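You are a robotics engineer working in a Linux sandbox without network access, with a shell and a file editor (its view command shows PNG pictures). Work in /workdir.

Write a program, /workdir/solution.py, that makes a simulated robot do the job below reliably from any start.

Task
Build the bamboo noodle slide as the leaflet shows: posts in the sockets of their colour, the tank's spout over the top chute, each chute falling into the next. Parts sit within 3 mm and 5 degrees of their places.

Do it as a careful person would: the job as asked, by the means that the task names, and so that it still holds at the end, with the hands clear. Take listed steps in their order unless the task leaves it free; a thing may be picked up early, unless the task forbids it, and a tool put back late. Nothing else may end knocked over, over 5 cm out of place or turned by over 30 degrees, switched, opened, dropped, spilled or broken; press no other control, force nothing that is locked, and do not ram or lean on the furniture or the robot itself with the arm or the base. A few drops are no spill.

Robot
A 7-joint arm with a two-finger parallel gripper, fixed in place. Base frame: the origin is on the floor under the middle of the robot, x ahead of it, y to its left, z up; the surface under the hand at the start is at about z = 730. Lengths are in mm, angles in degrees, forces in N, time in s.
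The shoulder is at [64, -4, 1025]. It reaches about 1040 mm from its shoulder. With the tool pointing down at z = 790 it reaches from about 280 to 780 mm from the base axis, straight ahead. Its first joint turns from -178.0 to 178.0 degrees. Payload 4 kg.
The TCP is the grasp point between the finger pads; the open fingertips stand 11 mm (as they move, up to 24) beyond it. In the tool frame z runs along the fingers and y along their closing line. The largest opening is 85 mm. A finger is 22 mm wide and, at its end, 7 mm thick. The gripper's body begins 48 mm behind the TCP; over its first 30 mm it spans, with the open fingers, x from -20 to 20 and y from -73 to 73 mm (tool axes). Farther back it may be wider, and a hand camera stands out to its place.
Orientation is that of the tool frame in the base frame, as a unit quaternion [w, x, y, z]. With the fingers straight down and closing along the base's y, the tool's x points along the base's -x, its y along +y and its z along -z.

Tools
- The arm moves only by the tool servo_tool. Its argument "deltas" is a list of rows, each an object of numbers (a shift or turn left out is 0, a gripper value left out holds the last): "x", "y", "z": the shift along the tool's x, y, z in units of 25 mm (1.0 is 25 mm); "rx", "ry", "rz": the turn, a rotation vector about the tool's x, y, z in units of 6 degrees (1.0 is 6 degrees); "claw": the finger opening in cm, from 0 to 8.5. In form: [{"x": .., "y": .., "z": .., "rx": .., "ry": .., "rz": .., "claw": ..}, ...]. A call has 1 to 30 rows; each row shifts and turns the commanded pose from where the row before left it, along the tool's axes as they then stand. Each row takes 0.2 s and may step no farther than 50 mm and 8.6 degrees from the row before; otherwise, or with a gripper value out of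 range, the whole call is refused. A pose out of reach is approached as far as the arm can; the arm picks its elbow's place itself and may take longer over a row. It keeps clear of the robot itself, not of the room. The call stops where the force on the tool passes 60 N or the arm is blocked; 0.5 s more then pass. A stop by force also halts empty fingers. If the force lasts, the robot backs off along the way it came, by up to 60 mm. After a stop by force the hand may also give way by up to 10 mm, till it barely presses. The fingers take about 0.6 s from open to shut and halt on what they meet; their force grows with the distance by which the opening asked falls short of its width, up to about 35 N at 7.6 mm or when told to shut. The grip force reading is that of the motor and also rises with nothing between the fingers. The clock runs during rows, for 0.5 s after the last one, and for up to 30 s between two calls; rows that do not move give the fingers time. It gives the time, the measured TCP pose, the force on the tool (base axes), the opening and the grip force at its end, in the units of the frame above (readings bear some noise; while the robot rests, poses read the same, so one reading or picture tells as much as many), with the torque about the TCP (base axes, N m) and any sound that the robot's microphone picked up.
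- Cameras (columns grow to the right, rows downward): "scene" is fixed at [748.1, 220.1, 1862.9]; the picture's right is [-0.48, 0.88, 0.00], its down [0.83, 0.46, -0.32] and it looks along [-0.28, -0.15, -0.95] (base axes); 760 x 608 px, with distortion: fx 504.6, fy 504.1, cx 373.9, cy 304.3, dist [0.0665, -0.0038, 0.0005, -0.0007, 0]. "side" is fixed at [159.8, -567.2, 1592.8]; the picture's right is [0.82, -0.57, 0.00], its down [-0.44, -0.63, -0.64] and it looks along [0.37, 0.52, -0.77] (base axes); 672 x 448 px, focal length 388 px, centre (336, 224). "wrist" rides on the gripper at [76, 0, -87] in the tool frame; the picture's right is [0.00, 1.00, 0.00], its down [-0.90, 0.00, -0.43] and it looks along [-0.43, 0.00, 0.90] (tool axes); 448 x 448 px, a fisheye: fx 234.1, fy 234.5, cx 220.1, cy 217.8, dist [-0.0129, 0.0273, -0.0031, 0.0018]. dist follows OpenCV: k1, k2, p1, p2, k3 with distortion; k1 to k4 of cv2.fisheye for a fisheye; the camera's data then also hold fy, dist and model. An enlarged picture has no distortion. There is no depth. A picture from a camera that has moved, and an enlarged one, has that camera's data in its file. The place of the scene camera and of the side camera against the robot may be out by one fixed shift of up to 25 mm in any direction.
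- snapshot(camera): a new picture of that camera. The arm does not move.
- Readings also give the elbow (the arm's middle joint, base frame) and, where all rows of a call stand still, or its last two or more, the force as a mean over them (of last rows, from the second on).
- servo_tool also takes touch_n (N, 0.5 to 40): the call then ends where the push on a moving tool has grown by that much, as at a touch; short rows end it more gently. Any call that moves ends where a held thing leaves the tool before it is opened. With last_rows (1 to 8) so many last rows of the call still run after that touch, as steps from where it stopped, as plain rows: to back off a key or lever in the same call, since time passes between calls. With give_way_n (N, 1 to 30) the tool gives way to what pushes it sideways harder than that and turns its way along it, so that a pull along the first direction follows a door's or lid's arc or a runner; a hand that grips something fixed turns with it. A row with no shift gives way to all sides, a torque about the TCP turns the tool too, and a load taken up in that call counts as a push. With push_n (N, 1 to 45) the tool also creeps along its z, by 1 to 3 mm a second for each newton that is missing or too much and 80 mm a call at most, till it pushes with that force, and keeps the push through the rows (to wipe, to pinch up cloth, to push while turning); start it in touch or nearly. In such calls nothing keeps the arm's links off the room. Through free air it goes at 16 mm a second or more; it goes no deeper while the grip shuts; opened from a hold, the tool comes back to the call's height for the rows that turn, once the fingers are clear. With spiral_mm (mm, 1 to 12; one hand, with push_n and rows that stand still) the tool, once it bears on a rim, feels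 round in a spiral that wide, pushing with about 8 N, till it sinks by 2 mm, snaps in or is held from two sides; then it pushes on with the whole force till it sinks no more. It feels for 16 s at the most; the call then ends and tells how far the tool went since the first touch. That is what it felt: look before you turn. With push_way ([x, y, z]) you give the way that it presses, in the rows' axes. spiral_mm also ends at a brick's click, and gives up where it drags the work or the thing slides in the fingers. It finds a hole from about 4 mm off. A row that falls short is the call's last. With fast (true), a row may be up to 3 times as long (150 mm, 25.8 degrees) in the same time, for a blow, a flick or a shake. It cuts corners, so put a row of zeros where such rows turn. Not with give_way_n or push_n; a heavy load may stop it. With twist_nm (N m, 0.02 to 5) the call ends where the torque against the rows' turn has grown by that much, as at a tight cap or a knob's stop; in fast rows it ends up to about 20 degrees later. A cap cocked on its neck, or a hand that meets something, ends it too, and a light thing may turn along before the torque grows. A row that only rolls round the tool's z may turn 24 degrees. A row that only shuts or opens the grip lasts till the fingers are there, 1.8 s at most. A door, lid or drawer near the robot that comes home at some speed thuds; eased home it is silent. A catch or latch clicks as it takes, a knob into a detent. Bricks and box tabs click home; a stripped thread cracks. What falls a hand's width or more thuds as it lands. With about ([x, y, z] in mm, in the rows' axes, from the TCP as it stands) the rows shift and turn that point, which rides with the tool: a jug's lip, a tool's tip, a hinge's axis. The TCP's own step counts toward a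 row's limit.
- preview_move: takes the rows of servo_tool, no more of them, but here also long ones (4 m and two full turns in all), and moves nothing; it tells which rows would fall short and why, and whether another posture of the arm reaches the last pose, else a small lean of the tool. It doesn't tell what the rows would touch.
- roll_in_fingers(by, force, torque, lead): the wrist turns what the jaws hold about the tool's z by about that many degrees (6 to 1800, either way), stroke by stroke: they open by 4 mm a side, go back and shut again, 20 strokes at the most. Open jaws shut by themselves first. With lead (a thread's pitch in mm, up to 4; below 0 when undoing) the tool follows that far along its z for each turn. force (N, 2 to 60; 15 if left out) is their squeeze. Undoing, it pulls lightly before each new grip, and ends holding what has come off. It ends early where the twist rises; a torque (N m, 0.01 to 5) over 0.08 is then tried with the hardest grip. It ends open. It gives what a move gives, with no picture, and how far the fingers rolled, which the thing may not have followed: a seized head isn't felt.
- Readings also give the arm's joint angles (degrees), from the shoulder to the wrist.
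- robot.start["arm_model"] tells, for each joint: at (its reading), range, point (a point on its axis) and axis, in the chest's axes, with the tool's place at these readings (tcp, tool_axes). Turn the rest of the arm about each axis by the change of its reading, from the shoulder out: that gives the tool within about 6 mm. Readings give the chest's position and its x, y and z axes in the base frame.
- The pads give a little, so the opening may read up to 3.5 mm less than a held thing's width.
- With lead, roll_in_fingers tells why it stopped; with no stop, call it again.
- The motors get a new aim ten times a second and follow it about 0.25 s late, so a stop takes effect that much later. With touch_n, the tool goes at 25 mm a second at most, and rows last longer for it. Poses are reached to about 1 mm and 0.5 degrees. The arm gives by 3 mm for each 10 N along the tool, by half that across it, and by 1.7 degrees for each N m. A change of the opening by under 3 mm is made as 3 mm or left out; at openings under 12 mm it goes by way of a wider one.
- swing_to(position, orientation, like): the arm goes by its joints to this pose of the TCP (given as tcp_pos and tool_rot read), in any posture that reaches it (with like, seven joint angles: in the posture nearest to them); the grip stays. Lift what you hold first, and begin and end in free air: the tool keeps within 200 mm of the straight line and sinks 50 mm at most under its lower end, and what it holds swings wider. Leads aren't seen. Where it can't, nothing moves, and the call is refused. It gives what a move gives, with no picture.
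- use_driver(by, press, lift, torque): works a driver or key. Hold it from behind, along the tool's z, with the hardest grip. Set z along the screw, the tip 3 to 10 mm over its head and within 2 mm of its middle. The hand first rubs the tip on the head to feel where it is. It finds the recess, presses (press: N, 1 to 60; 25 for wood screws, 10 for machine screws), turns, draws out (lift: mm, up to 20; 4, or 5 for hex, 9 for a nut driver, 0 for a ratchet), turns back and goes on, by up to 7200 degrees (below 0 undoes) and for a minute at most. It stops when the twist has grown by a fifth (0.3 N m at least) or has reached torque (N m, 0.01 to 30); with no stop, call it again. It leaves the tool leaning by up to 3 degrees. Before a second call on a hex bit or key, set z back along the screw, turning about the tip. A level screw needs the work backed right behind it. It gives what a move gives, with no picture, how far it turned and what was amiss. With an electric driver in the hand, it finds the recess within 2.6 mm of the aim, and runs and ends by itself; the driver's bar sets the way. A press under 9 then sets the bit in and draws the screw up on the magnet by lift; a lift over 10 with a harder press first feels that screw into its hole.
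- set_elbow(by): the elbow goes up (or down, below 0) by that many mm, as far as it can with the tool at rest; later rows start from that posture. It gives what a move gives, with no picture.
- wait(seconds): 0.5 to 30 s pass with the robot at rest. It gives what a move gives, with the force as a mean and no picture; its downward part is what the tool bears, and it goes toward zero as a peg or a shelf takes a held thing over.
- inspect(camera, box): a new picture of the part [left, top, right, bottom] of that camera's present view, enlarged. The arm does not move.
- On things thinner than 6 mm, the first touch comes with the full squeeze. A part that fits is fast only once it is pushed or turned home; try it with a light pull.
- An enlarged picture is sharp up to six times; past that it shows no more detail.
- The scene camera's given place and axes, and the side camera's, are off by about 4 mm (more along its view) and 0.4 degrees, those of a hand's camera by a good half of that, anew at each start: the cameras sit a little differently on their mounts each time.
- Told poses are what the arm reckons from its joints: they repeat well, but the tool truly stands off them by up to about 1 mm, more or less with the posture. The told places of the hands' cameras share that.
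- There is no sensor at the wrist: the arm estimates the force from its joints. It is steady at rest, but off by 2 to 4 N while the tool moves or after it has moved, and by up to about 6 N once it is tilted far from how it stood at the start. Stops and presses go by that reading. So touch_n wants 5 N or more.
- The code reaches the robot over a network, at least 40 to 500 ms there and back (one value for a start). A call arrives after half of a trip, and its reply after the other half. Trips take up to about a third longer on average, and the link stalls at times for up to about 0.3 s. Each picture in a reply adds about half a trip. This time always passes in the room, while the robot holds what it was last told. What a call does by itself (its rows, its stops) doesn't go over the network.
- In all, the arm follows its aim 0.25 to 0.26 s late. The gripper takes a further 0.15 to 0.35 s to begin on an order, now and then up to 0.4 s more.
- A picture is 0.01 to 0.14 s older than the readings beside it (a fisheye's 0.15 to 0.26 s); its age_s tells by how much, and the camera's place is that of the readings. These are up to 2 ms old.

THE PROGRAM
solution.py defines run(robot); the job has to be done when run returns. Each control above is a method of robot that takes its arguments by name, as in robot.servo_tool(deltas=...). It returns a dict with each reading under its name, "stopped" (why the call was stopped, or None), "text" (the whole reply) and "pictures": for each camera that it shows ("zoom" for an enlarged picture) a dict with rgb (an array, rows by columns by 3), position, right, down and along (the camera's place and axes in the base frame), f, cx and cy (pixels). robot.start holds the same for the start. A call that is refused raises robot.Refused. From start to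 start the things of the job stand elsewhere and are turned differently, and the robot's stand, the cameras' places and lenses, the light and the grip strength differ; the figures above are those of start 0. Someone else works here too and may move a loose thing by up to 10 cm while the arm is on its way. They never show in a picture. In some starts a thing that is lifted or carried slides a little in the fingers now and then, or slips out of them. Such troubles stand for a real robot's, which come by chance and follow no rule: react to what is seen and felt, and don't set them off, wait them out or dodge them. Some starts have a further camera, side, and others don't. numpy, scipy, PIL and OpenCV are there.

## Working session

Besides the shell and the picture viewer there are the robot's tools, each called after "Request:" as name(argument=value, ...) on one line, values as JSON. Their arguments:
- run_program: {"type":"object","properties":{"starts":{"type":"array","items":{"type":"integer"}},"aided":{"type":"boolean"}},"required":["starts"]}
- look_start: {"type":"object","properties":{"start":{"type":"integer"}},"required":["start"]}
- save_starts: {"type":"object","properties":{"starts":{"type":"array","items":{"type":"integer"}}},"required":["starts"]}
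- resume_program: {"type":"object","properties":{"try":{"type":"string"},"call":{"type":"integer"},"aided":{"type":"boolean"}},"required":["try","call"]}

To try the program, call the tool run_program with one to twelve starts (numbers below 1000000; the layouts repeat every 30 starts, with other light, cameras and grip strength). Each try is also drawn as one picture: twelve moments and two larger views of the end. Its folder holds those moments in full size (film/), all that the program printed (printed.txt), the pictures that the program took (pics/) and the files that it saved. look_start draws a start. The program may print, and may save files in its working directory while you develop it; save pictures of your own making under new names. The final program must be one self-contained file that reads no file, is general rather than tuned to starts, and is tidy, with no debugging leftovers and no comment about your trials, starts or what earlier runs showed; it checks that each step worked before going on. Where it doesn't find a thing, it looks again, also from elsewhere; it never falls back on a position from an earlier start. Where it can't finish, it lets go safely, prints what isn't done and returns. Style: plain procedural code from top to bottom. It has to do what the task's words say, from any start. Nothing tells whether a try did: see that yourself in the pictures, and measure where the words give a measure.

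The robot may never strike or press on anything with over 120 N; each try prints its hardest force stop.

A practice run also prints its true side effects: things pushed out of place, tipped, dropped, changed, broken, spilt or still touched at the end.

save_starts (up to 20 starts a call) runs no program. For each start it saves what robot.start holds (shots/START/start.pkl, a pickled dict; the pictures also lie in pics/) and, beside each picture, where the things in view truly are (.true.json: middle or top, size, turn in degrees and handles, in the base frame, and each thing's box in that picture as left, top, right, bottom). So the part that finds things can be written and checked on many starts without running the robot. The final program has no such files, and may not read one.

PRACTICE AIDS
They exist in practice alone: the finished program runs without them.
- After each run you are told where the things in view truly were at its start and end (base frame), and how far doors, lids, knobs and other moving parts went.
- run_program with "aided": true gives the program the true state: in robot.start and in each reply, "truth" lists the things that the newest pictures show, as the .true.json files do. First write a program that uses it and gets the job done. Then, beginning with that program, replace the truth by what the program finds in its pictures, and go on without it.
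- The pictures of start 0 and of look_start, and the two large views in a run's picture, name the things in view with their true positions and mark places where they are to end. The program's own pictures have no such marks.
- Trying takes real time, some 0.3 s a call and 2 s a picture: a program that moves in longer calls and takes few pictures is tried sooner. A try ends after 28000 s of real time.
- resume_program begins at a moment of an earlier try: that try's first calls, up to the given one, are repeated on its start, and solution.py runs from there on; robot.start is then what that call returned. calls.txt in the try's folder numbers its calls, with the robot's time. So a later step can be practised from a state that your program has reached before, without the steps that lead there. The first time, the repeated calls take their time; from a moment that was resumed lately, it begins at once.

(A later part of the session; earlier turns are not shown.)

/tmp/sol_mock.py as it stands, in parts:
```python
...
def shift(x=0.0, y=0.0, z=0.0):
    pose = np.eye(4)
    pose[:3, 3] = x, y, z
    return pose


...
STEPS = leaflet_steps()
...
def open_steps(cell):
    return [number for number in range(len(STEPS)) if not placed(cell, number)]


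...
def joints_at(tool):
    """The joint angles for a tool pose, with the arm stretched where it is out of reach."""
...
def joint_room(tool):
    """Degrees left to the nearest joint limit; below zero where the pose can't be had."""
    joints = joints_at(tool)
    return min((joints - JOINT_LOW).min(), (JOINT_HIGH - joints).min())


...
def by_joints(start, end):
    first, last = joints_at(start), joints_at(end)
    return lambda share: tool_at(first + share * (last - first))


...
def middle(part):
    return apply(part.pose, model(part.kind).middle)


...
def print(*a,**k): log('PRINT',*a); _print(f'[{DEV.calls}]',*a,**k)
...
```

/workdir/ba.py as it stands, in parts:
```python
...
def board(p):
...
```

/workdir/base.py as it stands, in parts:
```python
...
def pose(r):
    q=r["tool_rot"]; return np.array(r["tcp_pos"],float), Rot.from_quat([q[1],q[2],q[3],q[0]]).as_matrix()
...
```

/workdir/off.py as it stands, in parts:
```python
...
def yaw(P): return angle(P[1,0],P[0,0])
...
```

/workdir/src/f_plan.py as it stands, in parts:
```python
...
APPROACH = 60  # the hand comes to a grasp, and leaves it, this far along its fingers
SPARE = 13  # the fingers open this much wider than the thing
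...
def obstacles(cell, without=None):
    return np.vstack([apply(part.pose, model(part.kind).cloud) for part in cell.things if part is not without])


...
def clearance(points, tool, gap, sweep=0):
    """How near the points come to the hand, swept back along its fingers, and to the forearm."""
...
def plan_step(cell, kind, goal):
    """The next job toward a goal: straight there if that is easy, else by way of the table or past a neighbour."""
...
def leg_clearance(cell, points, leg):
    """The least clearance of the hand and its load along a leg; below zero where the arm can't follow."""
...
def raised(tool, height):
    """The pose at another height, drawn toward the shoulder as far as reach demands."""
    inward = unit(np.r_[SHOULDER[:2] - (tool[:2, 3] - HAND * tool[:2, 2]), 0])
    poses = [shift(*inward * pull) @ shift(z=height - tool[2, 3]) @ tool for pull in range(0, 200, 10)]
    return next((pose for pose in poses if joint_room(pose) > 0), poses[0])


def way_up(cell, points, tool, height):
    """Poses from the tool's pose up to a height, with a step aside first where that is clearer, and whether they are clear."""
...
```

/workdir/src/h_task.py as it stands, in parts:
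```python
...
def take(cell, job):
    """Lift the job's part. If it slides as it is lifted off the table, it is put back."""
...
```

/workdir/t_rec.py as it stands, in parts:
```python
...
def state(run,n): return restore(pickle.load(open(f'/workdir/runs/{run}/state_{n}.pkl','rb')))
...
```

```bash
cd /workdir; cat src/dev_sieve.py; ls runs | tail -30; cat lg.py; grep -h -i "sieve" runs/019_start*/log.txt | grep -v fit | head -50
```

```text
def build(cell, unsure, _build=build):
    rng = np.random.default_rng(int(abs(cell.robot.start['tcp_pos'][0]) * 10))
    survey(cell)
    _grasps, _set_gap = grasps, set_gap
    combos = [*product((43.8, 45, 46.3, 47.5), (25.9, 27.4, 28.9), (0, 7))] * 2
    rng.shuffle(combos)
    home = next(p for p in cell.things if p.kind == 'sieve').pose
    for y, z, shut in combos[:40]:
        gs = []
        for spin in (0, 180):
            square = shift(0, y, z) @ turn('z', spin)
            gs.append(SimpleNamespace(cost=0, width=10, rough=False, hinge=square, pose=square @ DOWN @ inv(shift(z=fingertip(10)))))
        globals()['grasps'] = lambda kind: gs if kind == 'sieve' else _grasps(kind)
        globals()['set_gap'] = lambda cell, gap: _set_gap(cell, gap or shut)
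        try:
            sieve = next(p for p in cell.things if p.kind == 'sieve')
            job = plan(cell, sieve, home)
            take(cell, job)
            g1 = cell.gap
            top = cell.aim
            follow(cell, [shift(*d) @ top for d in [(0, 0, 20), (0, 25, 30), (0, 0, 0), (25, 0, 25), (0, 0, 0), (0, -25, 25), (0, 0, 0)]])
            sight_held(cell)
            held = to_vector(inv(job.grasp.pose @ shift(z=fingertip(10)) @ DOWN) @ job.grasp.pose @ cell.grip @ job.grasp.pose @ shift(z=fingertip(10)) @ DOWN)
            rel = inv(cell.grip) @ shift(z=fingertip(10))
            log('TRIAL', y, z, shut, 'OK', g1, cell.gap, 'tip r', round(norm(rel[:2, 3]), 2), 'z', round(rel[2, 3], 2), 'tilt', round(np.degrees(np.arccos(-rel[2, 2])), 1))
            seat = shift(*home[:2, 3], TABLE) @ turn('z', angle(sieve.pose[1, 0], sieve.pose[0, 0]))
            lower(cell, seat, 0); release(cell, seat); check_seen(cell, sieve)
        except (RuntimeError, StopIteration, AttributeError) as e:
            log('TRIAL', y, z, shut, 'FAIL', e); cell.held = None
            try: survey(cell)
            except RuntimeError: survey(cell)
            if not any(p.kind == 'sieve' for p in cell.things): return
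017_start0
017_start1
017_start2
017_start3
017_start4
017_start5
017_start6
017_start7
018_start0
018_start10
018_start11
018_start12
018_start13
018_start3
018_start8
018_start9
019_start1
019_start12
019_start13
019_start14
019_start15
019_start2
020_start14
020_start15
020_start16
020_start17
020_start18
020_start19
020_start4
020_start5
import sys,re
run,a,b=sys.argv[1],int(sys.argv[2]),int(sys.argv[3]); pat=sys.argv[4] if len(sys.argv)>4 else None
for l in open(f'/workdir/runs/{run}/log.txt'):
    m=re.match(r'\[(\d+) ',l)
    if m and a<=int(m.group(1))<=b:
        l=re.sub(r'\s+',' ',l.rstrip()).replace('[ ','[').replace(' ]',']').replace('-0. ','0 ').replace(' 0. ',' 0 ')
        if pat and not re.search(pat,l): continue
        if not pat and re.match(r'\[\d+ \d+s\] \w+ (None|\d+) ',l) and 'lowered' not in l and 'twist' not in l: continue
        print(re.sub("was asked; the commanded.*got","",l)[:170])
[52 96s]    sieve None 0.82 [488.08 -79.7  730.  ] 0 1.0
[52 96s] take sieve [488.08 -79.7  730.  ] cost 0.0 tilt 0 joints [-17.  39. 108.   0.  33.   2.] goal [488.08 -79.7  730.  ] w 10
[79 160s] take sieve [489.93 -77.36 730.  ] cost 0.0 tilt 0 joints [-16.  39. 108.   0.  33.   1.] goal [488.08 -79.7  730.  ] w 10
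[102 187s] take sieve [490.94 -75.2  730.  ] cost 0.0 tilt 0 joints [-16.  39. 108.   0.  33.   1.] goal [488.08 -79.7  730.  ] w 10
[125 217s] take sieve [489.87 -75.94 730.  ] cost 0.0 tilt 0 joints [-16.  38. 108.   0.  34.   0.] goal [488.08 -79.7  730.  ] w 10
[148 243s] take sieve [490.04 -76.58 730.  ] cost 0.0 tilt 0 joints [-16.  39. 108.   0.  33.   1.] goal [488.08 -79.7  730.  ] w 10
[171 272s] take sieve [489.69 -76.53 730.  ] cost 0.0 tilt 0 joints [-16.  39. 108.   0.  33.   1.] goal [488.08 -79.7  730.  ] w 10
[194 304s] take sieve [489.82 -77.99 730.  ] cost 0.0 tilt 0 joints [-16.  39. 108.   0.  33.   1.] goal [488.08 -79.7  730.  ] w 10
[217 336s] take sieve [489.2  -72.22 730.  ] cost 0.0 tilt 0 joints [-15.  38. 108.   0.  33.   0.] goal [488.08 -79.7  730.  ] w 10
[240 363s] take sieve [489.26 -71.44 730.  ] cost 0.0 tilt 0 joints [-16.  38. 108.   0.  33.   1.] goal [488.08 -79.7  730.  ] w 10
[263 389s] take sieve [487.69 -80.39 730.  ] cost 0.0 tilt 0 joints [-16.  38. 108.   0.  33.   1.] goal [488.08 -79.7  730.  ] w 10
[286 416s] take sieve [489.17 -70.94 730.  ] cost 0.0 tilt 0 joints [-15.  38. 109.   0.  33.   0.] goal [488.08 -79.7  730.  ] w 10
[309 442s] take sieve [489.91 -73.11 730.  ] cost 0.0 tilt 0 joints [-15.  38. 108.   0.  33.   0.] goal [488.08 -79.7  730.  ] w 10
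[332 469s] take sieve [489.55 -71.12 730.  ] cost 0.0 tilt 0 joints [-16.  38. 108.   0.  33.   1.] goal [488.08 -79.7  730.  ] w 10
[355 495s] take sieve [490.54 -73.2  730.  ] cost 0.0 tilt 0 joints [-16.  38. 108.   0.  34.   1.] goal [488.08 -79.7  730.  ] w 10
[368 509s] TRIAL 47.5 28.9 0 FAIL the sieve has slipped out
[400 547s]    sieve None 0.82 [484.38 -97.6  730.  ] 0 1.0
[400 547s] take sieve [484.38 -97.6  730.  ] cost 0.0 tilt 0 joints [-19.  39. 108.  -0.  33.   4.] goal [488.08 -79.7  730.  ] w 10
[413 569s] TRIAL 47.5 25.9 0 FAIL the sieve has slipped out
[445 608s]    sieve None 0.82 [ 481.94 -109.09  730.  ] -1 1.0
[445 608s] take sieve [ 481.94 -109.09  730.  ] cost 0.0 tilt 0 joints [-21.  39. 108.  -0.  34.   5.] goal [488.08 -79.7  730.  ] w 10
[471 646s] take sieve [490.65 -73.78 730.  ] cost 0.0 tilt 0 joints [-16.  39. 108.   0.  33.   0.] goal [488.08 -79.7  730.  ] w 10
[494 673s] take sieve [489.82 -72.28 730.  ] cost 0.0 tilt 0 joints [-15.  38. 108.   0.  33.  -0.] goal [488.08 -79.7  730.  ] w 10
[517 699s] take sieve [490.18 -70.09 730.  ] cost 0.0 tilt 0 joints [-15.  39. 109.   0.  33.  -1.] goal [488.08 -79.7  730.  ] w 10
[540 731s] take sieve [489.95 -77.17 730.  ] cost 0.0 tilt 0 joints [-16.  38. 108.   0.  34.   0.] goal [488.08 -79.7  730.  ] w 10
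[563 758s] take sieve [490.13 -73.03 730.  ] cost 0.0 tilt 0 joints [-16.  38. 108.   0.  33.   0.] goal [488.08 -79.7  730.  ] w 10
[586 784s] take sieve [489.49 -75.32 730.  ] cost 0.0 tilt 0 joints [-16.  38. 108.   0.  33.   0.] goal [488.08 -79.7  730.  ] w 10
[609 810s] take sieve [488.74 -80.16 730.  ] cost 0.0 tilt 0 joints [-17.  38. 108.   0.  34.   1.] goal [488.08 -79.7  730.  ] w 10
[632 836s] take sieve [489.71 -72.62 730.  ] cost 0.0 tilt 0 joints [-15.  38. 108.   0.  33.  -1.] goal [488.08 -79.7  730.  ] w 10
[655 862s] take sieve [491.13 -71.84 730.  ] cost 0.0 tilt 0 joints [-15.  39. 108.   0.  33.  -1.] goal [488.08 -79.7  730.  ] w 10
[678 895s] take sieve [489.94 -72.93 730.  ] cost 0.0 tilt 0 joints [-16.  38. 108.   0.  33.  -0.] goal [488.08 -79.7  730.  ] w 10
[701 922s] take sieve [489.96 -75.74 730.  ] cost 0.0 tilt 0 joints [-16.  39. 108.   0.  33.  -0.] goal [488.08 -79.7  730.  ] w 10
[724 952s] take sieve [489.41 -73.67 730.  ] cost 0.0 tilt 0 joints [-16.  38. 108.   0.  33.  -1.] goal [488.08 -79.7  730.  ] w 10
[747 979s] take sieve [489.08 -71.7  730.  ] cost 0.0 tilt 0 joints [-15.  38. 109.   0.  33.  -0.] goal [488.08 -79.7  730.  ] w 10
[770 1005s] take sieve [489.49 -71.92 730.  ] cost 0.0 tilt 0 joints [-15.  38. 109.   0.  33.  -0.] goal [488.08 -79.7  730.  ] w 10
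[793 1032s] take sieve [489.37 -71.94 730.  ] cost 0.0 tilt 0 joints [-15.  39. 109.   0.  33.  -0.] goal [488.08 -79.7  730.  ] w 10
[816 1058s] take sieve [489.7  -72.72 730.  ] cost 0.0 tilt 0 joints [-16.  38. 108.   0.  33.  -1.] goal [488.08 -79.7  730.  ] w 10
[839 1084s] take sieve [488.8 -78.5 730. ] cost 0.0 tilt 0 joints [-16.  39. 108.   0.  33.  -0.] goal [488.08 -79.7  730.  ] w 10
[862 1115s] take sieve [490.14 -73.4  730.  ] cost 0.0 tilt 0 joints [-16.  39. 109.   0.  33.  -1.] goal [488.08 -79.7  730.  ] w 10
[904 1166s]    sieve None 0.81 [486.12 -83.42 730.  ] 163 1.0
[904 1166s] take sieve [486.12 -83.42 730.  ] cost 0.0 tilt 0 joints [-17.  39. 109.   0.  33.   0.] goal [488.08 -79.7  730.  ] w 10
[930 1207s] take sieve [489.94 -72.98 730.  ] cost 0.0 tilt 0 joints [-16.  38. 108.   0.  33.  -1.] goal [488.08 -79.7  730.  ] w 10
[953 1233s] take sieve [487.93 -79.25 730.  ] cost 0.0 tilt 0 joints [-17.  38. 108.   0.  33.   0.] goal [488.08 -79.7  730.  ] w 10
[976 1260s] take sieve [488.28 -80.32 730.  ] cost 0.0 tilt 0 joints [-17.  38. 108.   0.  33.   0.] goal [488.08 -79.7  730.  ] w 10
[999 1286s] take sieve [491.05 -72.8  730.  ] cost 0.0 tilt 0 joints [-15.  38. 108.   0.  33.  -1.] goal [488.08 -79.7  730.  ] w 10
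[1022 1313s] take sieve [489.75 -73.19 730.  ] cost 0.0 tilt 0 joints [-16.  38. 109.   0.  33.  -1.] goal [488.08 -79.7  730.  ] w 10
[51 94s]    sieve None 0.82 [ 554.6  -164.54  730.  ] 1 1.0
[51 94s] take sieve [ 554.6  -164.54  730.  ] cost 0.0 tilt 0 joints [-13.  46.  90.   0.  44.  -1.] goal [ 554.6  -164.54  730.  ] w 10
[65 144s] TRIAL 46.3 27.4 0 FAIL the grip on the sieve is wrong
[97 182s]    sieve None 0.8 [ 568.08 -262.92  730.  ] -2 1.0
```

```bash
cd /workdir; grep -h TRIAL runs/019_start*/log.txt | sed 's/^\[[^]]*\] //' | sort -k3,3 -k4,4 -k2,2 | awk '{ $1=""; print }' | grep " 27.4 \| 25.9 7" | cut -c1-90 | column -c 200 | head -80; grep -h -B3 -A8 "gripped 1[03]\.[82]" runs/020_start{17,5}/log.txt | cut -c1-200 | head -60
```

```text
[220 398s]    fit flag 0.89 n158 d [ 0.53  0.39  0.    0.   -0.    0.26] at [ 703.5  -367.83  736.6 ]
[220 398s]    fits tank 0.76 n175 d [ 0.65  0.22 -0.   -0.    0.    0.16] at [ 376.44 -452.02  730.  ]
[223 402s]    fit sieve 0.86 n150 d [ 0.93  0.46 -0.   -0.   -0.   -0.  ] at [ 569.17 -299.97  730.  ]
[228 410s]   gripped 10.8 off [ 0.19  0.12 -0.9  -0.14 -0.08  0.42] j3 0.8
[229 412s]   stop servo_tool stopped in row 4: the held thing left the tool;  [0.6, -0.3, -2.4] [546.0, -339.0, 816.1]
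[230 413s] PRINT Looking again, since the sieve has slipped out.
[263 455s]    fit board 0.64 n5403 d [-0.16 -0.1   0.    0.    0.    0.07] at [524.37 -19.13 730.  ]
[263 455s]    fit lid 0.84 n431 d [ 0.03 -0.08 -0.   -0.    0.    0.  ] at [ 545.42 -429.14  730.  ]
[263 455s]    fit chute 0.85 n755 d [-0.21 -0.12 -0.   -0.   -0.   -0.03] at [812.01 212.95 730.  ]
[263 455s]    fit chute 0.82 n740 d [-0.05 -0.04 -0.   -0.   -0.    0.1 ] at [621.77 399.45 730.  ]
[263 455s]    fit flag 0.85 n497 d [ 0.09 -0.03 -0.   -0.    0.    0.04] at [ 702.76 -368.31  736.6 ]
[263 455s]    fit chute 0.80 n1174 d [-0.02 -0.   -0.   -0.    0.   -0.03] at [515.4  267.34 730.  ]
--
[329 639s]    fit flag 0.90 n124 d [-0.07 -0.6   0.    0.   -0.   -0.08] at [ 753.96 -235.65  736.6 ]
[329 639s]    fit sieve 0.91 n168 d [ 0.07 -0.46  0.   -0.    0.    0.  ] at [ 590.14 -157.64  730.  ]
[332 644s]    fit sieve 0.83 n151 d [ 0.19 -0.31 -0.    0.   -0.    0.  ] at [ 590.26 -157.49  730.  ]
[337 653s]   gripped 13.2 off [ 0.46  0.27  0.1  -0.05 -0.34  0.02] j3 0.7
[338 655s]   stop servo_tool stopped in row 4: the held thing left the tool;  [-0.2, 0.3, -0.9] [603.6, -113.9, 816.4]
[339 656s] PRINT Looking again, since the sieve has slipped out.
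[372 704s]    fit board 0.66 n5490 d [ 0.05  0.07  0.    0.    0.   -0.02] at [557.75 107.56 730.  ]
[372 704s]    fit lid 0.84 n396 d [ 0.24  0.3  -0.   -0.   -0.    0.  ] at [ 498.93 -435.64  730.  ]
[372 704s]    fit chute 0.85 n756 d [ 0.19  0.25 -0.   -0.   -0.    0.07] at [649.75 395.75 730.  ]
[372 704s]    fit chute 0.83 n961 d [ 0.22  0.23 -0.   -0.   -0.    0.08] at [573.03 395.8  730.  ]
[372 704s]    fit chute 0.87 n555 d [ 0.39  0.29  0.   -0.   -0.    0.02] at [903.7  289.16 730.  ]
[372 704s]    fit yellow 0.76 n256 d [ 0.12  0.22 -0.    0.   -0.    0.  ] at [679.67 569.51 730.  ]bash: column: command not found
```

```bash
cd /workdir; grep -H TRIAL runs/019_start*/log.txt | sed 's/^runs.019_//; s/.log.txt:\[[^]]*\] TRIAL//' | sort -k3,3 -k4,4 -k2,2 | grep " 27.4 \| 25.9 7" | cut -c1-70 | paste - - | head -80; cat runs/020_start17/calls.txt | sed -n 222,231p | cut -c1-250; sed -n 222,231p runs/020_start17/trace.txt; sed -n 332,340p runs/020_start5/trace.txt
```

```text
start1 43.8 25.9 7 OK 8.4 8.4 tip r 45.38 z 26.68 tilt 6.8	start12 43.8 25.9 7 OK 8.4 8.4 tip r 45.06 z 26.73 tilt 7.1
start12 43.8 25.9 7 OK 8.4 8.4 tip r 45.34 z 27.13 tilt 5.4	start13 43.8 25.9 7 OK 10.9 10.9 tip r 45.3 z 25.67 tilt 1.5
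start13 43.8 25.9 7 OK 8.4 8.4 tip r 45.4 z 26.71 tilt 8.9	start14 43.8 25.9 7 FAIL the hand met something
start14 43.8 25.9 7 FAIL the hand met something	start15 43.8 25.9 7 OK 8.5 8.5 tip r 44.83 z 28.64 tilt 9.4
start15 43.8 25.9 7 OK 9.2 9.2 tip r 44.93 z 29.12 tilt 2.3	start2 43.8 25.9 7 OK 10.0 10.0 tip r 45.22 z 24.66 tilt 1.0
start2 43.8 25.9 7 OK 8.4 8.4 tip r 45.08 z 24.53 tilt 1.0	start1 45 25.9 7 OK 8.4 8.4 tip r 46.37 z 28.54 tilt 7.2
start1 45 25.9 7 OK 8.4 8.4 tip r 46.49 z 28.1 tilt 5.1	start12 45 25.9 7 OK 8.4 8.4 tip r 45.66 z 27.51 tilt 1.6
start13 45 25.9 7 OK 8.4 8.4 tip r 45.89 z 28.07 tilt 4.9	start13 45 25.9 7 OK 8.4 8.4 tip r 45.91 z 28.84 tilt 3.4
start14 45 25.9 7 OK 10.8 10.8 tip r 45.78 z 28.45 tilt 2.6	start14 45 25.9 7 OK 9.6 9.6 tip r 45.69 z 28.43 tilt 0.4
start15 45 25.9 7 OK 8.5 8.5 tip r 45.07 z 28.77 tilt 5.8	start2 45 25.9 7 OK 8.4 8.4 tip r 46.38 z 26.19 tilt 1.3
start2 45 25.9 7 OK 8.8 8.8 tip r 46.12 z 26.64 tilt 0.1	start1 46.3 25.9 7 FAIL the hand met something
start1 46.3 25.9 7 OK 8.4 8.4 tip r 46.74 z 28.56 tilt 7.2	start12 46.3 25.9 7 OK 8.4 8.4 tip r 45.96 z 28.28 tilt 1.7
start12 46.3 25.9 7 OK 8.4 8.4 tip r 46.21 z 29.86 tilt 7.1	start13 46.3 25.9 7 OK 8.4 8.4 tip r 46.21 z 28.67 tilt 4.0
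start13 46.3 25.9 7 OK 8.4 8.4 tip r 46.29 z 28.44 tilt 5.2	start14 46.3 25.9 7 OK 10.8 10.8 tip r 46.08 z 28.49 tilt 3.0
start15 46.3 25.9 7 OK 10.8 10.8 tip r 45.49 z 29.04 tilt 2.4	start15 46.3 25.9 7 OK 8.5 8.5 tip r 46.35 z 31.17 tilt 7.6
start2 46.3 25.9 7 OK 8.4 8.4 tip r 46.37 z 27.41 tilt 0.4	start1 47.5 25.9 7 OK 10.3 10.3 tip r 46.86 z 28.88 tilt 3.8
start12 47.5 25.9 7 OK 9.3 9.3 tip r 45.88 z 28.82 tilt 0.3	start13 47.5 25.9 7 OK 8.4 8.4 tip r 47.72 z 33.98 tilt 4.0
start13 47.5 25.9 7 OK 8.7 8.4 tip r 48.14 z 37.39 tilt 4.4	start14 47.5 25.9 7 OK 8.4 8.4 tip r 46.55 z 30.51 tilt 5.2
start15 47.5 25.9 7 OK 8.5 8.5 tip r 46.18 z 31.0 tilt 4.0	start2 47.5 25.9 7 OK 8.0 8.0 tip r 47.06 z 30.34 tilt 5.1
start2 47.5 25.9 7 OK 8.4 8.4 tip r 46.72 z 27.73 tilt 0.9	start1 43.8 27.4 0 OK 8.0 8.0 tip r 44.94 z 25.3 tilt 2.0
start1 43.8 27.4 0 OK 8.4 8.4 tip r 45.1 z 25.54 tilt 1.5	start12 43.8 27.4 0 OK 8.1 8.1 tip r 45.14 z 27.59 tilt 0.5
start12 43.8 27.4 0 OK 8.1 8.1 tip r 45.21 z 27.06 tilt 1.0	start13 43.8 27.4 0 OK 11.2 11.2 tip r 45.59 z 26.66 tilt 0.9
start13 43.8 27.4 0 OK 8.4 8.4 tip r 45.06 z 26.31 tilt 0.8	start14 43.8 27.4 0 OK 8.0 8.0 tip r 44.7 z 26.04 tilt 1.4
start14 43.8 27.4 0 OK 8.4 8.4 tip r 44.85 z 25.89 tilt 1.1	start2 43.8 27.4 0 OK 10.4 10.4 tip r 45.01 z 27.5 tilt 0.6
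start2 43.8 27.4 0 OK 9.2 9.2 tip r 44.85 z 24.98 tilt 1.2	start1 45 27.4 0 OK 8.0 8.0 tip r 46.37 z 27.11 tilt 0.8
start12 45 27.4 0 OK 8.1 8.1 tip r 45.59 z 28.44 tilt 0.5	start12 45 27.4 0 OK 9.3 9.3 tip r 45.91 z 28.64 tilt 0.1
start13 45 27.4 0 FAIL the sieve has slipped out	start13 45 27.4 0 OK 11.2 11.2 tip r 46.31 z 27.85 tilt 0.8
start14 45 27.4 0 FAIL the sieve has slipped out	start14 45 27.4 0 OK 8.4 8.0 tip r 45.88 z 28.62 tilt 0.5
start15 45 27.4 0 OK 10.8 10.8 tip r 45.05 z 29.07 tilt 0.6	start15 45 27.4 0 OK 11.3 11.3 tip r 45.5 z 28.65 tilt 0.1
start2 45 27.4 0 OK 11.2 10.4 tip r 45.2 z 28.73 tilt 0.3	start2 45 27.4 0 OK 9.6 9.6 tip r 45.98 z 26.83 tilt 0.2
start1 46.3 27.4 0 OK 10.3 10.3 tip r 47.11 z 28.39 tilt 0.7	start1 46.3 27.4 0 OK 8.4 8.4 tip r 46.81 z 28.61 tilt 1.0
start12 46.3 27.4 0 FAIL the grip on the sieve is wrong	start13 46.3 27.4 0 OK 11.2 11.2 tip r 46.58 z 28.59 tilt 0.7
start13 46.3 27.4 0 OK 8.4 8.4 tip r 46.32 z 28.87 tilt 0.4	start14 46.3 27.4 0 OK 8.4 8.4 tip r 46.08 z 29.17 tilt 1.6
start15 46.3 27.4 0 OK 11.3 11.3 tip r 45.33 z 29.68 tilt 0.2	start15 46.3 27.4 0 OK 11.3 11.3 tip r 45.61 z 29.05 tilt 0.6
start2 46.3 27.4 0 OK 10.0 10.0 tip r 45.4 z 27.82 tilt 0.6	start1 47.5 27.4 0 OK 8.4 8.0 tip r 46.67 z 28.84 tilt 0.4
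start13 47.5 27.4 0 OK 8.1 8.1 tip r 46.51 z 28.92 tilt 0.7	start14 47.5 27.4 0 OK 10.8 10.8 tip r 46.1 z 28.8 tilt 0.4
start14 47.5 27.4 0 OK 8.4 8.0 tip r 46.01 z 29.26 tilt 0.9	start15 47.5 27.4 0 OK 11.3 11.3 tip r 45.75 z 29.14 tilt 0.6
start15 47.5 27.4 0 OK 8.5 8.5 tip r 45.73 z 29.69 tilt 1.1	start2 47.5 27.4 0 OK 8.4 8.0 tip r 46.71 z 28.13 tilt 0.2
start1 43.8 27.4 7 OK 8.4 8.0 tip r 45.18 z 24.97 tilt 1.9	start1 43.8 27.4 7 OK 8.4 8.0 tip r 45.25 z 25.39 tilt 1.2
start12 43.8 27.4 7 OK 10.8 10.8 tip r 45.21 z 27.47 tilt 0.8	start12 43.8 27.4 7 OK 9.6 9.6 tip r 45.3 z 26.95 tilt 0.7
start13 43.8 27.4 7 OK 10.9 10.9 tip r 45.55 z 26.25 tilt 1.6	start14 43.8 27.4 7 OK 10.0 10.0 tip r 45.22 z 26.5 tilt 0.5
start15 43.8 27.4 7 OK 11.3 11.3 tip r 45.11 z 28.75 tilt 0.4	start15 43.8 27.4 7 OK 8.5 8.5 tip r 45.4 z 28.58 tilt 0.4
start2 43.8 27.4 7 OK 10.8 10.8 tip r 45.55 z 27.79 tilt 0.5	start2 43.8 27.4 7 OK 11.2 11.2 tip r 45.18 z 27.72 tilt 0.0
start1 45 27.4 7 OK 8.0 8.0 tip r 46.25 z 26.53 tilt 1.7	start1 45 27.4 7 OK 8.0 8.0 tip r 46.33 z 26.87 tilt 0.1
start12 45 27.4 7 OK 11.1 11.1 tip r 45.48 z 28.28 tilt 0.2	start12 45 27.4 7 OK 8.4 8.1 tip r 45.39 z 28.35 tilt 0.4
start13 45 27.4 7 OK 8.1 8.1 tip r 46.25 z 27.98 tilt 0.5	start14 45 27.4 7 OK 8.0 8.0 tip r 45.66 z 28.69 tilt 0.5
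start14 45 27.4 7 OK 8.4 8.4 tip r 45.98 z 28.56 tilt 0.4	start15 45 27.4 7 OK 11.3 11.3 tip r 45.5 z 28.99 tilt 0.5
start15 45 27.4 7 OK 8.5 8.5 tip r 45.34 z 29.15 tilt 2.1	start2 45 27.4 7 OK 10.0 9.2 tip r 45.34 z 28.74 tilt 0.4
start2 45 27.4 7 OK 10.8 10.8 tip r 45.38 z 28.24 tilt 0.2	start1 46.3 27.4 7 OK 10.3 10.3 tip r 46.66 z 28.82 tilt 0.7
start1 46.3 27.4 7 OK 8.0 8.0 tip r 46.75 z 28.67 tilt 0.2	start12 46.3 27.4 7 OK 10.8 10.8 tip r 45.66 z 28.14 tilt 1.0
start12 46.3 27.4 7 OK 8.4 8.4 tip r 45.78 z 28.4 tilt 0.7	start13 46.3 27.4 7 OK 8.4 8.4 tip r 46.09 z 28.97 tilt 0.3
start13 46.3 27.4 7 OK 8.4 8.4 tip r 46.2 z 28.63 tilt 0.2	start14 46.3 27.4 7 OK 8.4 8.0 tip r 46.04 z 28.91 tilt 1.5
start14 46.3 27.4 7 OK 9.2 9.2 tip r 45.6 z 28.94 tilt 0.8	start15 46.3 27.4 7 OK 10.8 10.8 tip r 45.15 z 28.82 tilt 0.1
start2 46.3 27.4 7 OK 10.4 10.4 tip r 45.25 z 28.65 tilt 0.4	start2 46.3 27.4 7 OK 10.8 10.8 tip r 45.41 z 28.16 tilt 0.3
start1 47.5 27.4 7 OK 8.4 8.4 tip r 47.1 z 28.7 tilt 0.1	start1 47.5 27.4 7 OK 8.4 8.4 tip r 47.17 z 28.63 tilt 0.4
start12 47.5 27.4 7 OK 11.1 11.1 tip r 45.92 z 28.66 tilt 0.2	start12 47.5 27.4 7 OK 8.4 8.4 tip r 45.97 z 29.06 tilt 0.3
start13 47.5 27.4 7 OK 8.4 8.4 tip r 46.37 z 29.16 tilt 0.3	start14 47.5 27.4 7 OK 8.4 8.4 tip r 46.0 z 29.27 tilt 0.3
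start15 47.5 27.4 7 OK 10.3 10.3 tip r 45.58 z 28.84 tilt 1.8	start15 47.5 27.4 7 OK 8.5 8.5 tip r 45.63 z 29.7 tilt 1.7
start2 47.5 27.4 7 OK 10.8 10.8 tip r 45.68 z 29.35 tilt 0.5	start2 47.5 27.4 7 OK 9.2 9.2 tip r 45.82 z 29.76 tilt 0.6
222 402.3 s wait
223 402.4 s inspect
224 404.0 s servo_tool
225 405.1 s wait
226 407.4 s servo_tool
227 408.9 s servo_tool
228 410.1 s servo_tool
229 411.6 s servo_tool
230 413.2 s wait
231 415.9 s servo_tool
222 wait [545.3, -339.6, 841.6] [-0.5, -1.8, -2.1] 22.7 0.1 [-34.7, 48.8, 0.6, 69.9, -0.4, 61.3, 5.2] 
223 inspect None None None None None [89, 130, 243, 284]
224 servo_tool [546.3, -339.0, 811.5] [0.7, -1.2, -1.9] 22.7 0.1 [-35.0, 51.1, 0.4, 71.3, -0.7, 57.6, 5.6] 
225 wait [546.2, -339.0, 811.5] [0.7, -1.2, -1.9] 22.7 0.2 [-35.0, 51.0, 0.4, 71.4, -0.7, 57.5, 5.6] 
226 servo_tool [546.7, -338.6, 780.6] [0.6, -1.2, -1.0] 22.7 0.0 [-34.5, 53.6, 0.9, 72.3, -0.7, 54.3, 4.8] 
227 servo_tool [546.3, -339.4, 782.5] [-0.1, -1.1, 1.2] 10.8 17.5 [-34.6, 53.4, 0.8, 72.3, -0.7, 54.3, 4.9] 
228 servo_tool [546.4, -339.5, 782.4] [0.1, -1.2, 1.7] 10.8 33.9 [-34.6, 53.5, 0.8, 72.2, -0.7, 54.3, 4.9] 
229 servo_tool [546.0, -339.0, 816.1] [0.6, -0.3, -2.4] 0.0 27.0 [-34.7, 50.8, 0.7, 70.9, -0.7, 58.6, 5.3] 
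230 wait [546.2, -339.1, 816.5] [0.3, -0.2, -2.1] 0.0 26.6 [-34.7, 50.8, 0.7, 70.8, -0.7, 58.6, 5.3] 
231 servo_tool [528.7, -327.6, 1138.2] [0.5, -0.7, -1.6] 0.0 26.2 [-34.5, 41.0, 2.0, 29.4, -1.4, 109.7, 5.4] 
332 inspect None None None None None [197, 131, 350, 284]
333 servo_tool [602.9, -113.6, 811.5] [0.5, 0.1, 0.0] 22.8 0.1 [-11.5, 46.5, 0.6, 81.4, -0.4, 51.8, -4.1] 
334 wait [603.0, -113.6, 812.0] [0.6, 0.1, 0.0] 22.8 0.1 [-11.5, 46.5, 0.6, 81.4, -0.4, 51.8, -4.1] 
335 servo_tool [603.4, -114.1, 780.7] [0.0, -0.5, 0.8] 22.8 0.1 [-11.8, 49.7, 0.5, 81.5, -0.6, 49.2, -3.7] 
336 servo_tool [603.3, -114.2, 781.2] [0.2, -0.7, 0.9] 13.2 16.4 [-11.7, 49.6, 0.6, 81.5, -0.6, 49.3, -3.9] 
337 servo_tool [603.4, -114.2, 781.4] [0.4, -0.7, 0.9] 13.2 27.8 [-11.6, 49.6, 0.7, 81.5, -0.5, 49.3, -3.9] 
338 servo_tool [603.6, -113.9, 816.4] [-0.2, 0.3, -0.9] 0.0 0.1 [-11.6, 46.5, 0.7, 80.4, -0.5, 53.4, -4.0] 
339 wait [603.6, -113.8, 816.4] [-0.2, 0.2, -1.0] 0.0 0.1 [-11.6, 46.5, 0.7, 80.3, -0.5, 53.5, -4.0] 
340 servo_tool [603.0, -114.6, 1138.5] [0.8, 0.2, 1.1] 0.0 0.0 [-11.4, 37.2, 1.7, 36.5, -1.0, 106.6, -3.8] 
```

```bash
cd /workdir; grep -H TRIAL runs/019_start*/log.txt | grep FAIL | grep -v " 28.9 " | sed 's/^runs.019_//' | cut -c1-120; echo; for r in runs/01[4-8]_start* runs/020_start*; do grep -H "left the tool" $r/log.txt | cut -c6-140 | sed 's/stop servo_tool stopped//'; done | head -60; grep -h DROP runs/020_start*/log.txt | wc -l
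```

```text
start1/log.txt:[413 569s] TRIAL 47.5 25.9 0 FAIL the sieve has slipped out
start1/log.txt:[872 1128s] TRIAL 46.3 25.9 7 FAIL the hand met something
start12/log.txt:[65 144s] TRIAL 46.3 27.4 0 FAIL the grip on the sieve is wrong
start13/log.txt:[648 1025s] TRIAL 45 27.4 0 FAIL the sieve has slipped out
start14/log.txt:[101 190s] TRIAL 47.5 25.9 0 FAIL the sieve has slipped out
start14/log.txt:[169 279s] TRIAL 43.8 25.9 0 FAIL the sieve has slipped out
start14/log.txt:[733 1015s] TRIAL 45 27.4 0 FAIL the sieve has slipped out
start14/log.txt:[778 1074s] TRIAL 46.3 25.9 0 FAIL the sieve has slipped out
start14/log.txt:[1145 1540s] TRIAL 43.8 25.9 7 FAIL the hand met something
start14/log.txt:[1190 1601s] TRIAL 43.8 25.9 7 FAIL the hand met something

014_start3/log.txt:[157 325s]    in row 3: the held thing left the tool; the commanded pose is now the measured 
014_start3/log.txt:[208 414s]    in row 7: the held thing left the tool; the commanded pose is now the measured 
014_start3/log.txt:[257 500s]    in row 3: the held thing left the tool; the commanded pose is now the measured 
014_start7/log.txt:[161 292s]    in row 1: the held thing left the tool; the commanded pose is now the measured 
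016_start3/log.txt:[203 455s]    in row 1: the held thing left the tool;  [0.1, -1.4, -0.6] [502.0, -116.8, 823.
017_start0/log.txt:[645 1216s]    in row 13: the held thing left the tool; [0.6, 1.6, -1.3] [527.7, 52.3, 941.1]
017_start1/log.txt:[263 441s]    in row 1: the held thing left the tool;  [-1.0, -0.1, 0.8] [474.3, -125.0, 779.
017_start1/log.txt:[668 1070s]    in row 8: the held thing left the tool;  [-2.0, -2.9, 1.9] [408.3, 616.0, 1135
017_start3/log.txt:[423 819s]    in row 5: the held thing left the tool;  [-0.7, -1.2, -1.0] [546.4, 641.6, 960.
018_start13/log.txt:[222 420s]    in row 4: the held thing left the tool;  [-0.8, 0.1, -0.6] [419.9, -251.7, 934
018_start13/log.txt:[669 1190s]    in row 6: the held thing left the tool;  [0.1, -0.5, -1.8] [360.4, -328.6, 10
018_start3/log.txt:[103 238s]    in row 1: the held thing left the tool;  [0.9, -2.6, -0.6] [453.8, -192.9, 805.
020_start14/log.txt:[1329 2505s]    in row 6: the held thing left the tool;  [0.0, -2.4, 1.5] [345.1, 413.6, 996
020_start17/log.txt:[229 412s]    in row 4: the held thing left the tool;  [0.6, -0.3, -2.4] [546.0, -339.0, 816
020_start5/log.txt:[338 655s]    in row 4: the held thing left the tool;  [-0.2, 0.3, -0.9] [603.6, -113.9, 816.
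114
```

```bash
cd /workdir; python lg.py 020_start15 400 700 'PRINT|DROP|STEP|take|NUDGE|planned|stop|SKIP|red None|SOUND' | head -70; cat t_rec.py | head -40; cat off.py
```

```text
[433 828s] ==== STEP 5 red real 1240
[433 828s] planned in 152.3
[433 828s] take red [539.8 476.6 745.] cost 37.7 tilt 21 joints [36. 70. 42. -22. 70. -126.] goal [455.32 -314.25 745.] w 30
[450 888s] DROP red 182 [545.6 491. 942.2]
[450 888s] PRINT DROP red
[451 890s] SOUND heard: thud
[458 903s] PRINT Looking again, since the red has slipped out.
[490 948s] red None 0.83 [464.5 352.42 745.] -82 -0.0
[490 948s] ==== STEP 5 red real 1462
[490 948s] planned in 0.5
[490 948s] NUDGE red (array([473.44, 330.04, 777.24]), array([473.44, 372.04, 777.24]))
[499 979s] PRINT Looking again, since the red can't be taken to its place from where it was.
[532 1025s] red None 0.82 [463.35 386.82 745.] -150 -0.0
[532 1025s] ==== STEP 5 red real 1548
[532 1025s] planned in 11.4
[532 1025s] NUDGE red (array([465.84, 361.55, 777.24]), array([486.84, 397.92, 777.24]))
[541 1061s] PRINT Looking again, since the red can't be taken to its place from where it was.
[574 1108s] red None 0.82 [478.33 415.22 745.] -165 -0.0
[574 1108s] ==== STEP 5 red real 1625
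[574 1108s] planned in 65.5
[574 1108s] take red [478.33 415.22 745.] cost 34.7 tilt 15 joints [41. 72. 36. -5. 87. -18.] goal [540. -360. 730.] w 30
[575 1140s] PRINT Looking again, since there is no clear way for the arm.
[606 1182s] red None 0.83 [478.63 415.16 745.] 17 -0.0
[606 1182s] ==== STEP 5 red real 1740
[606 1182s] planned in 73.3
[606 1182s] take red [478.63 415.16 745.] cost 35.0 tilt 15 joints [41. 72. 36. -5. 87. -18.] goal [720. 240. 730.] w 30
[607 1211s] PRINT Looking again, since there is no clear way for the arm.
[638 1250s] red None 0.82 [478.61 415.02 745.] 18 -0.0
[638 1250s] ==== STEP 5 red real 1855
[638 1250s] planned in 66.2
[638 1250s] take red [478.61 415.02 745.] cost 34.5 tilt 15 joints [41. 72. 35. -5. 87. -18.] goal [720. 240. 730.] w 30
[639 1279s] PRINT Looking again, since there is no clear way for the arm.
[670 1318s] red None 0.81 [478.42 414.97 745.] 18 -0.0
[670 1318s] ==== STEP 5 red real 1957
[670 1318s] planned in 24.0
[670 1318s] take red [478.42 414.97 745.] cost 34.7 tilt 15 joints [41. 72. 36. -5. 87. -18.] goal [720. 240. 730.] w 30
[671 1348s] PRINT Looking again, since there is no clear way for the arm.
[671 1348s] PRINT Not done: red (step 6), chute (step 7), yellow (step 8), yellow (step 9), chute (step 10), white (step 11), blue (step 12), blue (step 13), chute (step 
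[671 1348s] SKIP [5, 6]
from off import *
def state(run,n): return restore(pickle.load(open(f'/workdir/runs/{run}/state_{n}.pkl','rb')))
def solve(cell,k,tag=''):
    t=time.time(); out=[]
    for _ in range(5):
        G=cell.board.pose@next(STEPS[n] for n in open_steps(cell) if STEPS[n].kind==k).pose
        job=plan_step(cell,k,G)
        if job.cost==np.inf:
            p=[p for p in cell.things if p.kind==k and p.step is None][0]; n=plan_nudge(cell,p)
            if not n: out.append('NONE'); break
            d=n[1][:3,3]-n[0][:3,3]; p.pose=shift(*unit(d)*40)@p.pose; out.append(f'nudge{d.round()}'); continue
        out.append(f"{job.part.kind[:2]}{'R'*job.grasp.rough}w{job.grasp.width:.0f}c{job.cost:.0f}t{np.degrees(np.arccos(-job.take[2,2])):.0f}"+('' if job.goal is G else f'>{job.goal[0,3]:.0f},{job.goal[1,3]:.0f},u{job.goal[2,2]:.1f}'))
        if job.goal is G: break
        job.part.pose=job.goal
    print(tag,k,' '.join(out),f'{time.time()-t:.0f}s',flush=True)
if __name__=='__main__':
  for run,n,k in ('017_start5',663,'flag'),('017_start3',493,'yellow'):
    solve(state(run,n),k)
  cell=state('017_start3',493); p=[t for t in cell.things if t.kind=='yellow' and t.step is None][0]
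  cell.things=[t for t in cell.things if t.step is not None or t.kind not in('blue',)]
  p.pose=cell.board.pose@shift(-179.5,-50,15)@turn('x',-90); solve(cell,'yellow','edge')
  rng=np.random.default_rng(0)
  for k,n in ():
    for trial in range(6):
      cell=state('017_start3',493 if k!='cup' else 493)
      ps=[t for t in cell.things if t.kind==k]; p=ps[-1] if k!='chute' else [t for t in ps if t.step is None][0]; p.step=None
      cell.things=[t for t in cell.things if t is p or t.kind!=k or t.step is not None]
      R=rests(k,True); R=R if k=='flag' else R[1:]; rest=R[-1] if trial<2 else R[rng.integers(len(R))]
      while True:
        p.pose=resting(k,shift(rng.uniform(380,800),rng.uniform(-450,650))@turn('z',rng.uniform(0,360))@rest)
        if cKDTree(obstacles(cell,p)[:,:2]).query(points_of(p)[:,:2])[0].min()>3 and norm(middle(p)[:2]-cell.board.pose[:2,3])>200 and middle(p)[0]<700+200*(middle(p)[1]>150): break
      solve(cell,k,f'{middle(p)[:2].round()} u{p.pose[2,2]:.1f}')
import glob,json,sys,time,pickle,os
exec(''.join(open(f).read() for f in sorted(glob.glob('/workdir/src/[a-z]_*.py'))))
np.set_printoptions(precision=2,suppress=True,linewidth=200)
def loadv(f,gap=85):
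    c=json.load(open(f[:-4]+'.json')); c['rgb']=cv2.imread(f)[:,:,::-1].copy()
    v=as_view(c,np.eye(4),gap); v=as_view(c,v.told@inv(CAMERA),gap); v.rgb=c['rgb']; v.file=f; return v
KIND={'noodle slide board':'board','short bamboo post':'red','medium bamboo post':'yellow','long bamboo post':'blue','tank bamboo post':'white','bamboo chute':'chute','bamboo water tank':'tank','tank lid':'lid','catch tub':'tub','bamboo sieve':'sieve','dipping cup':'cup'}
def truth(s):
    out=[]
    for f in sorted(glob.glob(f'/workdir/shots/{s%30}/pics/*.true.json')):
        for t in json.load(open(f))['things']:
            if t['name'] not in KIND: continue
            k=KIND[t['name']]; P=shift(*t['centre'][:2],TABLE)@turn('z',t['yaw'])
            if k=='tank': P=P@shift(-17)
            if not any(o.kind==k and norm(o.pose[:3,3]-P[:3,3])<5 for o in out): out.append(thing(k,P))
    return out
def draw(cell,v,parts,s=2):
    im=cv2.resize(v.rgb[:,:,::-1],None,fx=s,fy=s,interpolation=cv2.INTER_CUBIC)
    for p in parts:
        e=outline(cell,p,v)
        if not e: continue
        o,l=match(v,e,1.5); g=l*np.exp(-0.5*(o/1.3)**2)
        for u,q in zip(e.pixels,g): cv2.circle(im,tuple(np.round((u+0.5)*s-0.5).astype(int).tolist()),1,(255,255,0) if q>0.5 else (255,0,255),-1)
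    return im
def sheet(ims,cols,f='pics/m1.png'):
    ims=list(ims); ims+= [0*ims[0]]*(-len(ims)%cols)
    cv2.imwrite('/workdir/'+f,np.vstack([np.hstack(ims[i:i+cols]) for i in range(0,len(ims),cols)]))
def yaw(P): return angle(P[1,0],P[0,0])
def looks(run):
    L=pickle.load(open(f'/workdir/runs/{run}/looks.pkl','rb')); F=sorted(glob.glob(f'/workdir/runs/{run}/pics/*zoom.png'),key=lambda f:int(os.path.basename(f).split('_')[0]))
    assert len(L)==len(F),(len(L),len(F))
    return list(zip(L,F))
def restore(st,f=None):
    cell=SimpleNamespace(mount=st['mount'],things=[],tool=st['tool'],aim=st['tool'],gap=st['gap'],grip=st['grip'],**st['extra'])
    for k,P,n in st['things']:
        cell.things.append(thing(k,P)); cell.things[-1].step=n
    cell.board=next((p for p in cell.things if p.kind=='board'),None); cell.held=None if st['held'] is None else cell.things[st['held']]
    if cell.held: cell.held.pose=cell.tool@cell.grip
    if f is None: return cell
    c=json.load(open(f[:-4]+'.json')); c['rgb']=cv2.imread(f)[:,:,::-1].copy()
    v=as_view(c,st['tool'],st['gap']); v.rgb=c['rgb']; v.file=f; v.calls=st['calls']
    return cell,v
def show(run,calls,cols=3,s=1.5,overlay=True):
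    ims=[]
    for st,f in looks(run):
        if st['calls'] in calls:
            cell,v=restore(st,f); im=draw(cell,v,cell.things if overlay else [],s); cv2.putText(im,f"{run} {st['calls']}",(5,20),0,0.6,(255,255,255),2); ims.append(im)
    return ims
```

```bash
cd /workdir; cat > t_route.py <<'E'
from t_rec import *
def dbg(run,n,k):
    cell=state(run,n)
    G=cell.board.pose@next(STEPS[n] for n in open_steps(cell) if STEPS[n].kind==k).pose
    t=time.time(); job=plan_step(cell,k,G); print(job.part.kind,job.cost,time.time()-t,job.take,joints_at(job.take))
    for p in cell.things:
        if norm(middle(p)-middle(job.part))<250: print(p.kind,middle(p),p.pose[2,2].round(1),round(yaw(p.pose)))
    goal=job.take@shift(z=-APPROACH); cell.gap=job.grasp.width+SPARE
    pts=obstacles(cell)
    print('at goal',clearance(pts,goal,cell.gap),joint_room(goal),joints_at(goal))
    for h in np.arange(1130,1290,35):
        print(h,leg_clearance(cell,pts,by_joints(raised(cell.aim,h),raised(goal,h))),way_up(cell,pts,cell.aim,h)[1],way_up(cell,pts,goal,h)[1],joint_room(raised(goal,h)),joints_at(raised(goal,h)), raised(goal,h)[:3,3])
    return cell,job
if __name__=='__main__':
    dbg('020_start15',574,'red')
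E
python t_route.py;  python lg.py 020_start16 900 1200 'PRINT|DROP|STEP|take|NUDGE|planned|stop|SKIP|chute None|SOUND' | head -50; python lg.py 020_start5 880 1070 'PRINT|DROP|STEP|take|NUDGE|planned|stop|SKIP|chute None|SOUND' | head -50
```

```text
red 34.67853647570749 22.59293842315674 [[  0.9    0.37  -0.24 513.3 ]
 [  0.36  -0.93  -0.1  429.34]
 [ -0.26  -0.    -0.97 762.59]
 [  0.     0.     0.     1.  ]] [ 41.05  71.84  35.66  -4.86  86.73 -18.17]
red [504.75 425.89 745.  ] -0.0 -165
chute [515.35 275.91 758.03] 1.0 -91
yellow [427.1 246.4 783.5] 1.0 -2
yellow [377.36 316.83 783.5 ] 1.0 3
blue [342.81 386.55 808.5 ] 1.0 8
chute [606.88 319.51 758.03] 1.0 -93
blue [464.47 494.97 808.5 ] 1.0 11
white [415.35 419.79 836.  ] 1.0 3
at goal 17.121948698830874 9.104415444764008 [ 40.64  72.6   23.1   -4.8   98.51 -18.77]
1130 40 True True 0.11827474198328503 [ 40.64  32.09  49.19  -5.15 112.88 -20.07] [ 391.11  317.93 1130.  ]
1165 -50 True False -22.624903113680233 [ 40.64  58.42   0.    -6.8  135.62 -22.93] [ 527.7   435.16 1165.  ]
1200 -50 True False -24.60371002460161 [ 40.64  56.42   0.    -7.05 137.6  -23.28] [ 527.7   435.16 1200.  ]
1235 -50 True False -26.494121399160093 [ 40.64  54.52   0.    -7.32 139.49 -23.64] [ 527.7   435.16 1235.  ]
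1270 -50 True False -28.297875358572043 [ 40.64  52.7    0.    -7.61 141.3  -24.01] [ 527.7   435.16 1270.  ]
[909 2027s] DROP chute 129 [477.7 368.4 913.3]
[909 2027s] PRINT DROP chute
[910 2029s] SOUND heard: thud
[916 2040s] PRINT Looking again, since the chute has slipped out.
[981 2170s] chute None 0.65 [570.74 405.15 747.52] -92 0.12
[981 2170s] chute None 0.77 [494.61 367.53 730.] -92 1.0
[981 2170s] ==== STEP 9 chute real 4072
[981 2170s] planned in 15.1
[981 2170s] take chute [494.61 367.53 730.] cost 21.5 tilt 35 joints [56. 46. 112. 95. 27. 120.] goal [481.21 -180. 730.] w 7.2
[982 2202s] PRINT Looking again, since there is no clear way for the arm.
[1048 2332s] chute None 0.78 [494.54 367.55 730.] -92 1.0
[1048 2332s] chute None 0.66 [570.72 405.16 747.52] -92 0.12
[1048 2332s] ==== STEP 9 chute real 4408
[1048 2332s] planned in 10.5
[1048 2332s] take chute [494.54 367.55 730.] cost 21.7 tilt 35 joints [56. 46. 112. 95. 26. 120.] goal [481.21 -180. 730.] w 7.2
[1049 2365s] PRINT Looking again, since there is no clear way for the arm.
[1113 2490s] chute None 0.65 [570.75 405.26 747.52] -92 0.12
[1113 2490s] chute None 0.77 [494.65 367.55 730.] -92 1.0
[1113 2490s] ==== STEP 9 chute real 4695
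[1113 2490s] planned in 14.1
[1113 2490s] take chute [494.65 367.55 730.] cost 21.7 tilt 35 joints [56. 46. 112. 95. 26. 120.] goal [481.21 -180. 730.] w 7.2
[1114 2523s] PRINT Looking again, since there is no clear way for the arm.
[1178 2650s] chute None 0.78 [494.5 367.57 730.] -92 1.0
[1178 2650s] chute None 0.65 [570.64 405.26 747.52] -92 0.12
[1178 2650s] ==== STEP 9 chute real 5014
[1178 2650s] planned in 6.4
[1178 2650s] take chute [494.5 367.57 730.] cost 21.8 tilt 35 joints [56. 46. 112. 95. 26. 120.] goal [481.21 -180. 730.] w 7.2
[1179 2684s] PRINT Looking again, since there is no clear way for the arm.
[1179 2684s] PRINT Not done: chute (step 10), white (step 11), blue (step 12), blue (step 13), chute (step 14), tank (step 15), lid (step 16), flag (step 17)
[1179 2684s] SKIP [1, 9]
[892 1653s] DROP chute 144 [572.6 370.1 914.]
[892 1653s] PRINT DROP chute
[893 1656s] SOUND heard: thud
[899 1667s] PRINT Looking again, since the chute has slipped out.
[931 1711s] chute None 0.87 [903.57 288.99 730.] -2 1.0
[931 1711s] chute None 0.58 [664.68 382.53 747.52] -47 0.12
[931 1711s] ==== STEP 9 chute real 2246
[931 1711s] planned in 1.0
[931 1711s] NUDGE chute None
[931 1711s] NUDGE chute (array([642.44, 388.94, 758.24]), array([621.44, 425.31, 758.24]))
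[940 1765s] PRINT Looking again, since the chute can't be taken to its place from where it was.
[973 1815s] chute None 0.87 [903.56 289.11 730.] -2 1.0
[973 1815s] chute None 0.57 [655.15 403.91 747.52] -54 0.12
[973 1815s] ==== STEP 9 chute real 2386
[973 1815s] planned in 2.6
[973 1815s] NUDGE chute None
[973 1815s] NUDGE chute (array([676.8 , 337.41, 758.24]), array([676.8 , 379.41, 758.24]))
[982 1870s] PRINT Looking again, since the chute can't be taken to its place from where it was.
[1015 1921s] chute None 0.87 [903.26 288.87 730.] -2 1.0
[1015 1921s] chute None 0.61 [663.03 418.09 747.52] -47 0.12
[1015 1921s] ==== STEP 9 chute real 2461
[1015 1921s] planned in 2.9
[1015 1921s] NUDGE chute None
[1015 1921s] NUDGE chute (array([640.81, 424.48, 758.24]), array([619.81, 460.85, 758.24]))
[1024 1962s] PRINT Looking again, since the chute can't be taken to its place from where it was.
[1057 2012s] chute None 0.85 [903.43 289.26 730.] -2 1.0
[1057 2012s] chute None 0.56 [651.99 442.19 747.52] -54 0.12
[1057 2012s] ==== STEP 9 chute real 2631
[1057 2012s] planned in 3.9
[1057 2012s] NUDGE chute None
[1057 2012s] NUDGE chute (array([677.18, 367.99, 758.24]), array([656.18, 404.37, 758.24]))
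[1066 2066s] PRINT Looking again, since the chute can't be taken to its place from where it was.
[1067 2069s] PRINT Not done: chute (step 10), white (step 11), blue (step 12), blue (step 13), chute (step 14), tank (step 15), lid (step 16), flag (step 17)
[1067 2069s] SKIP [3, 9]
```

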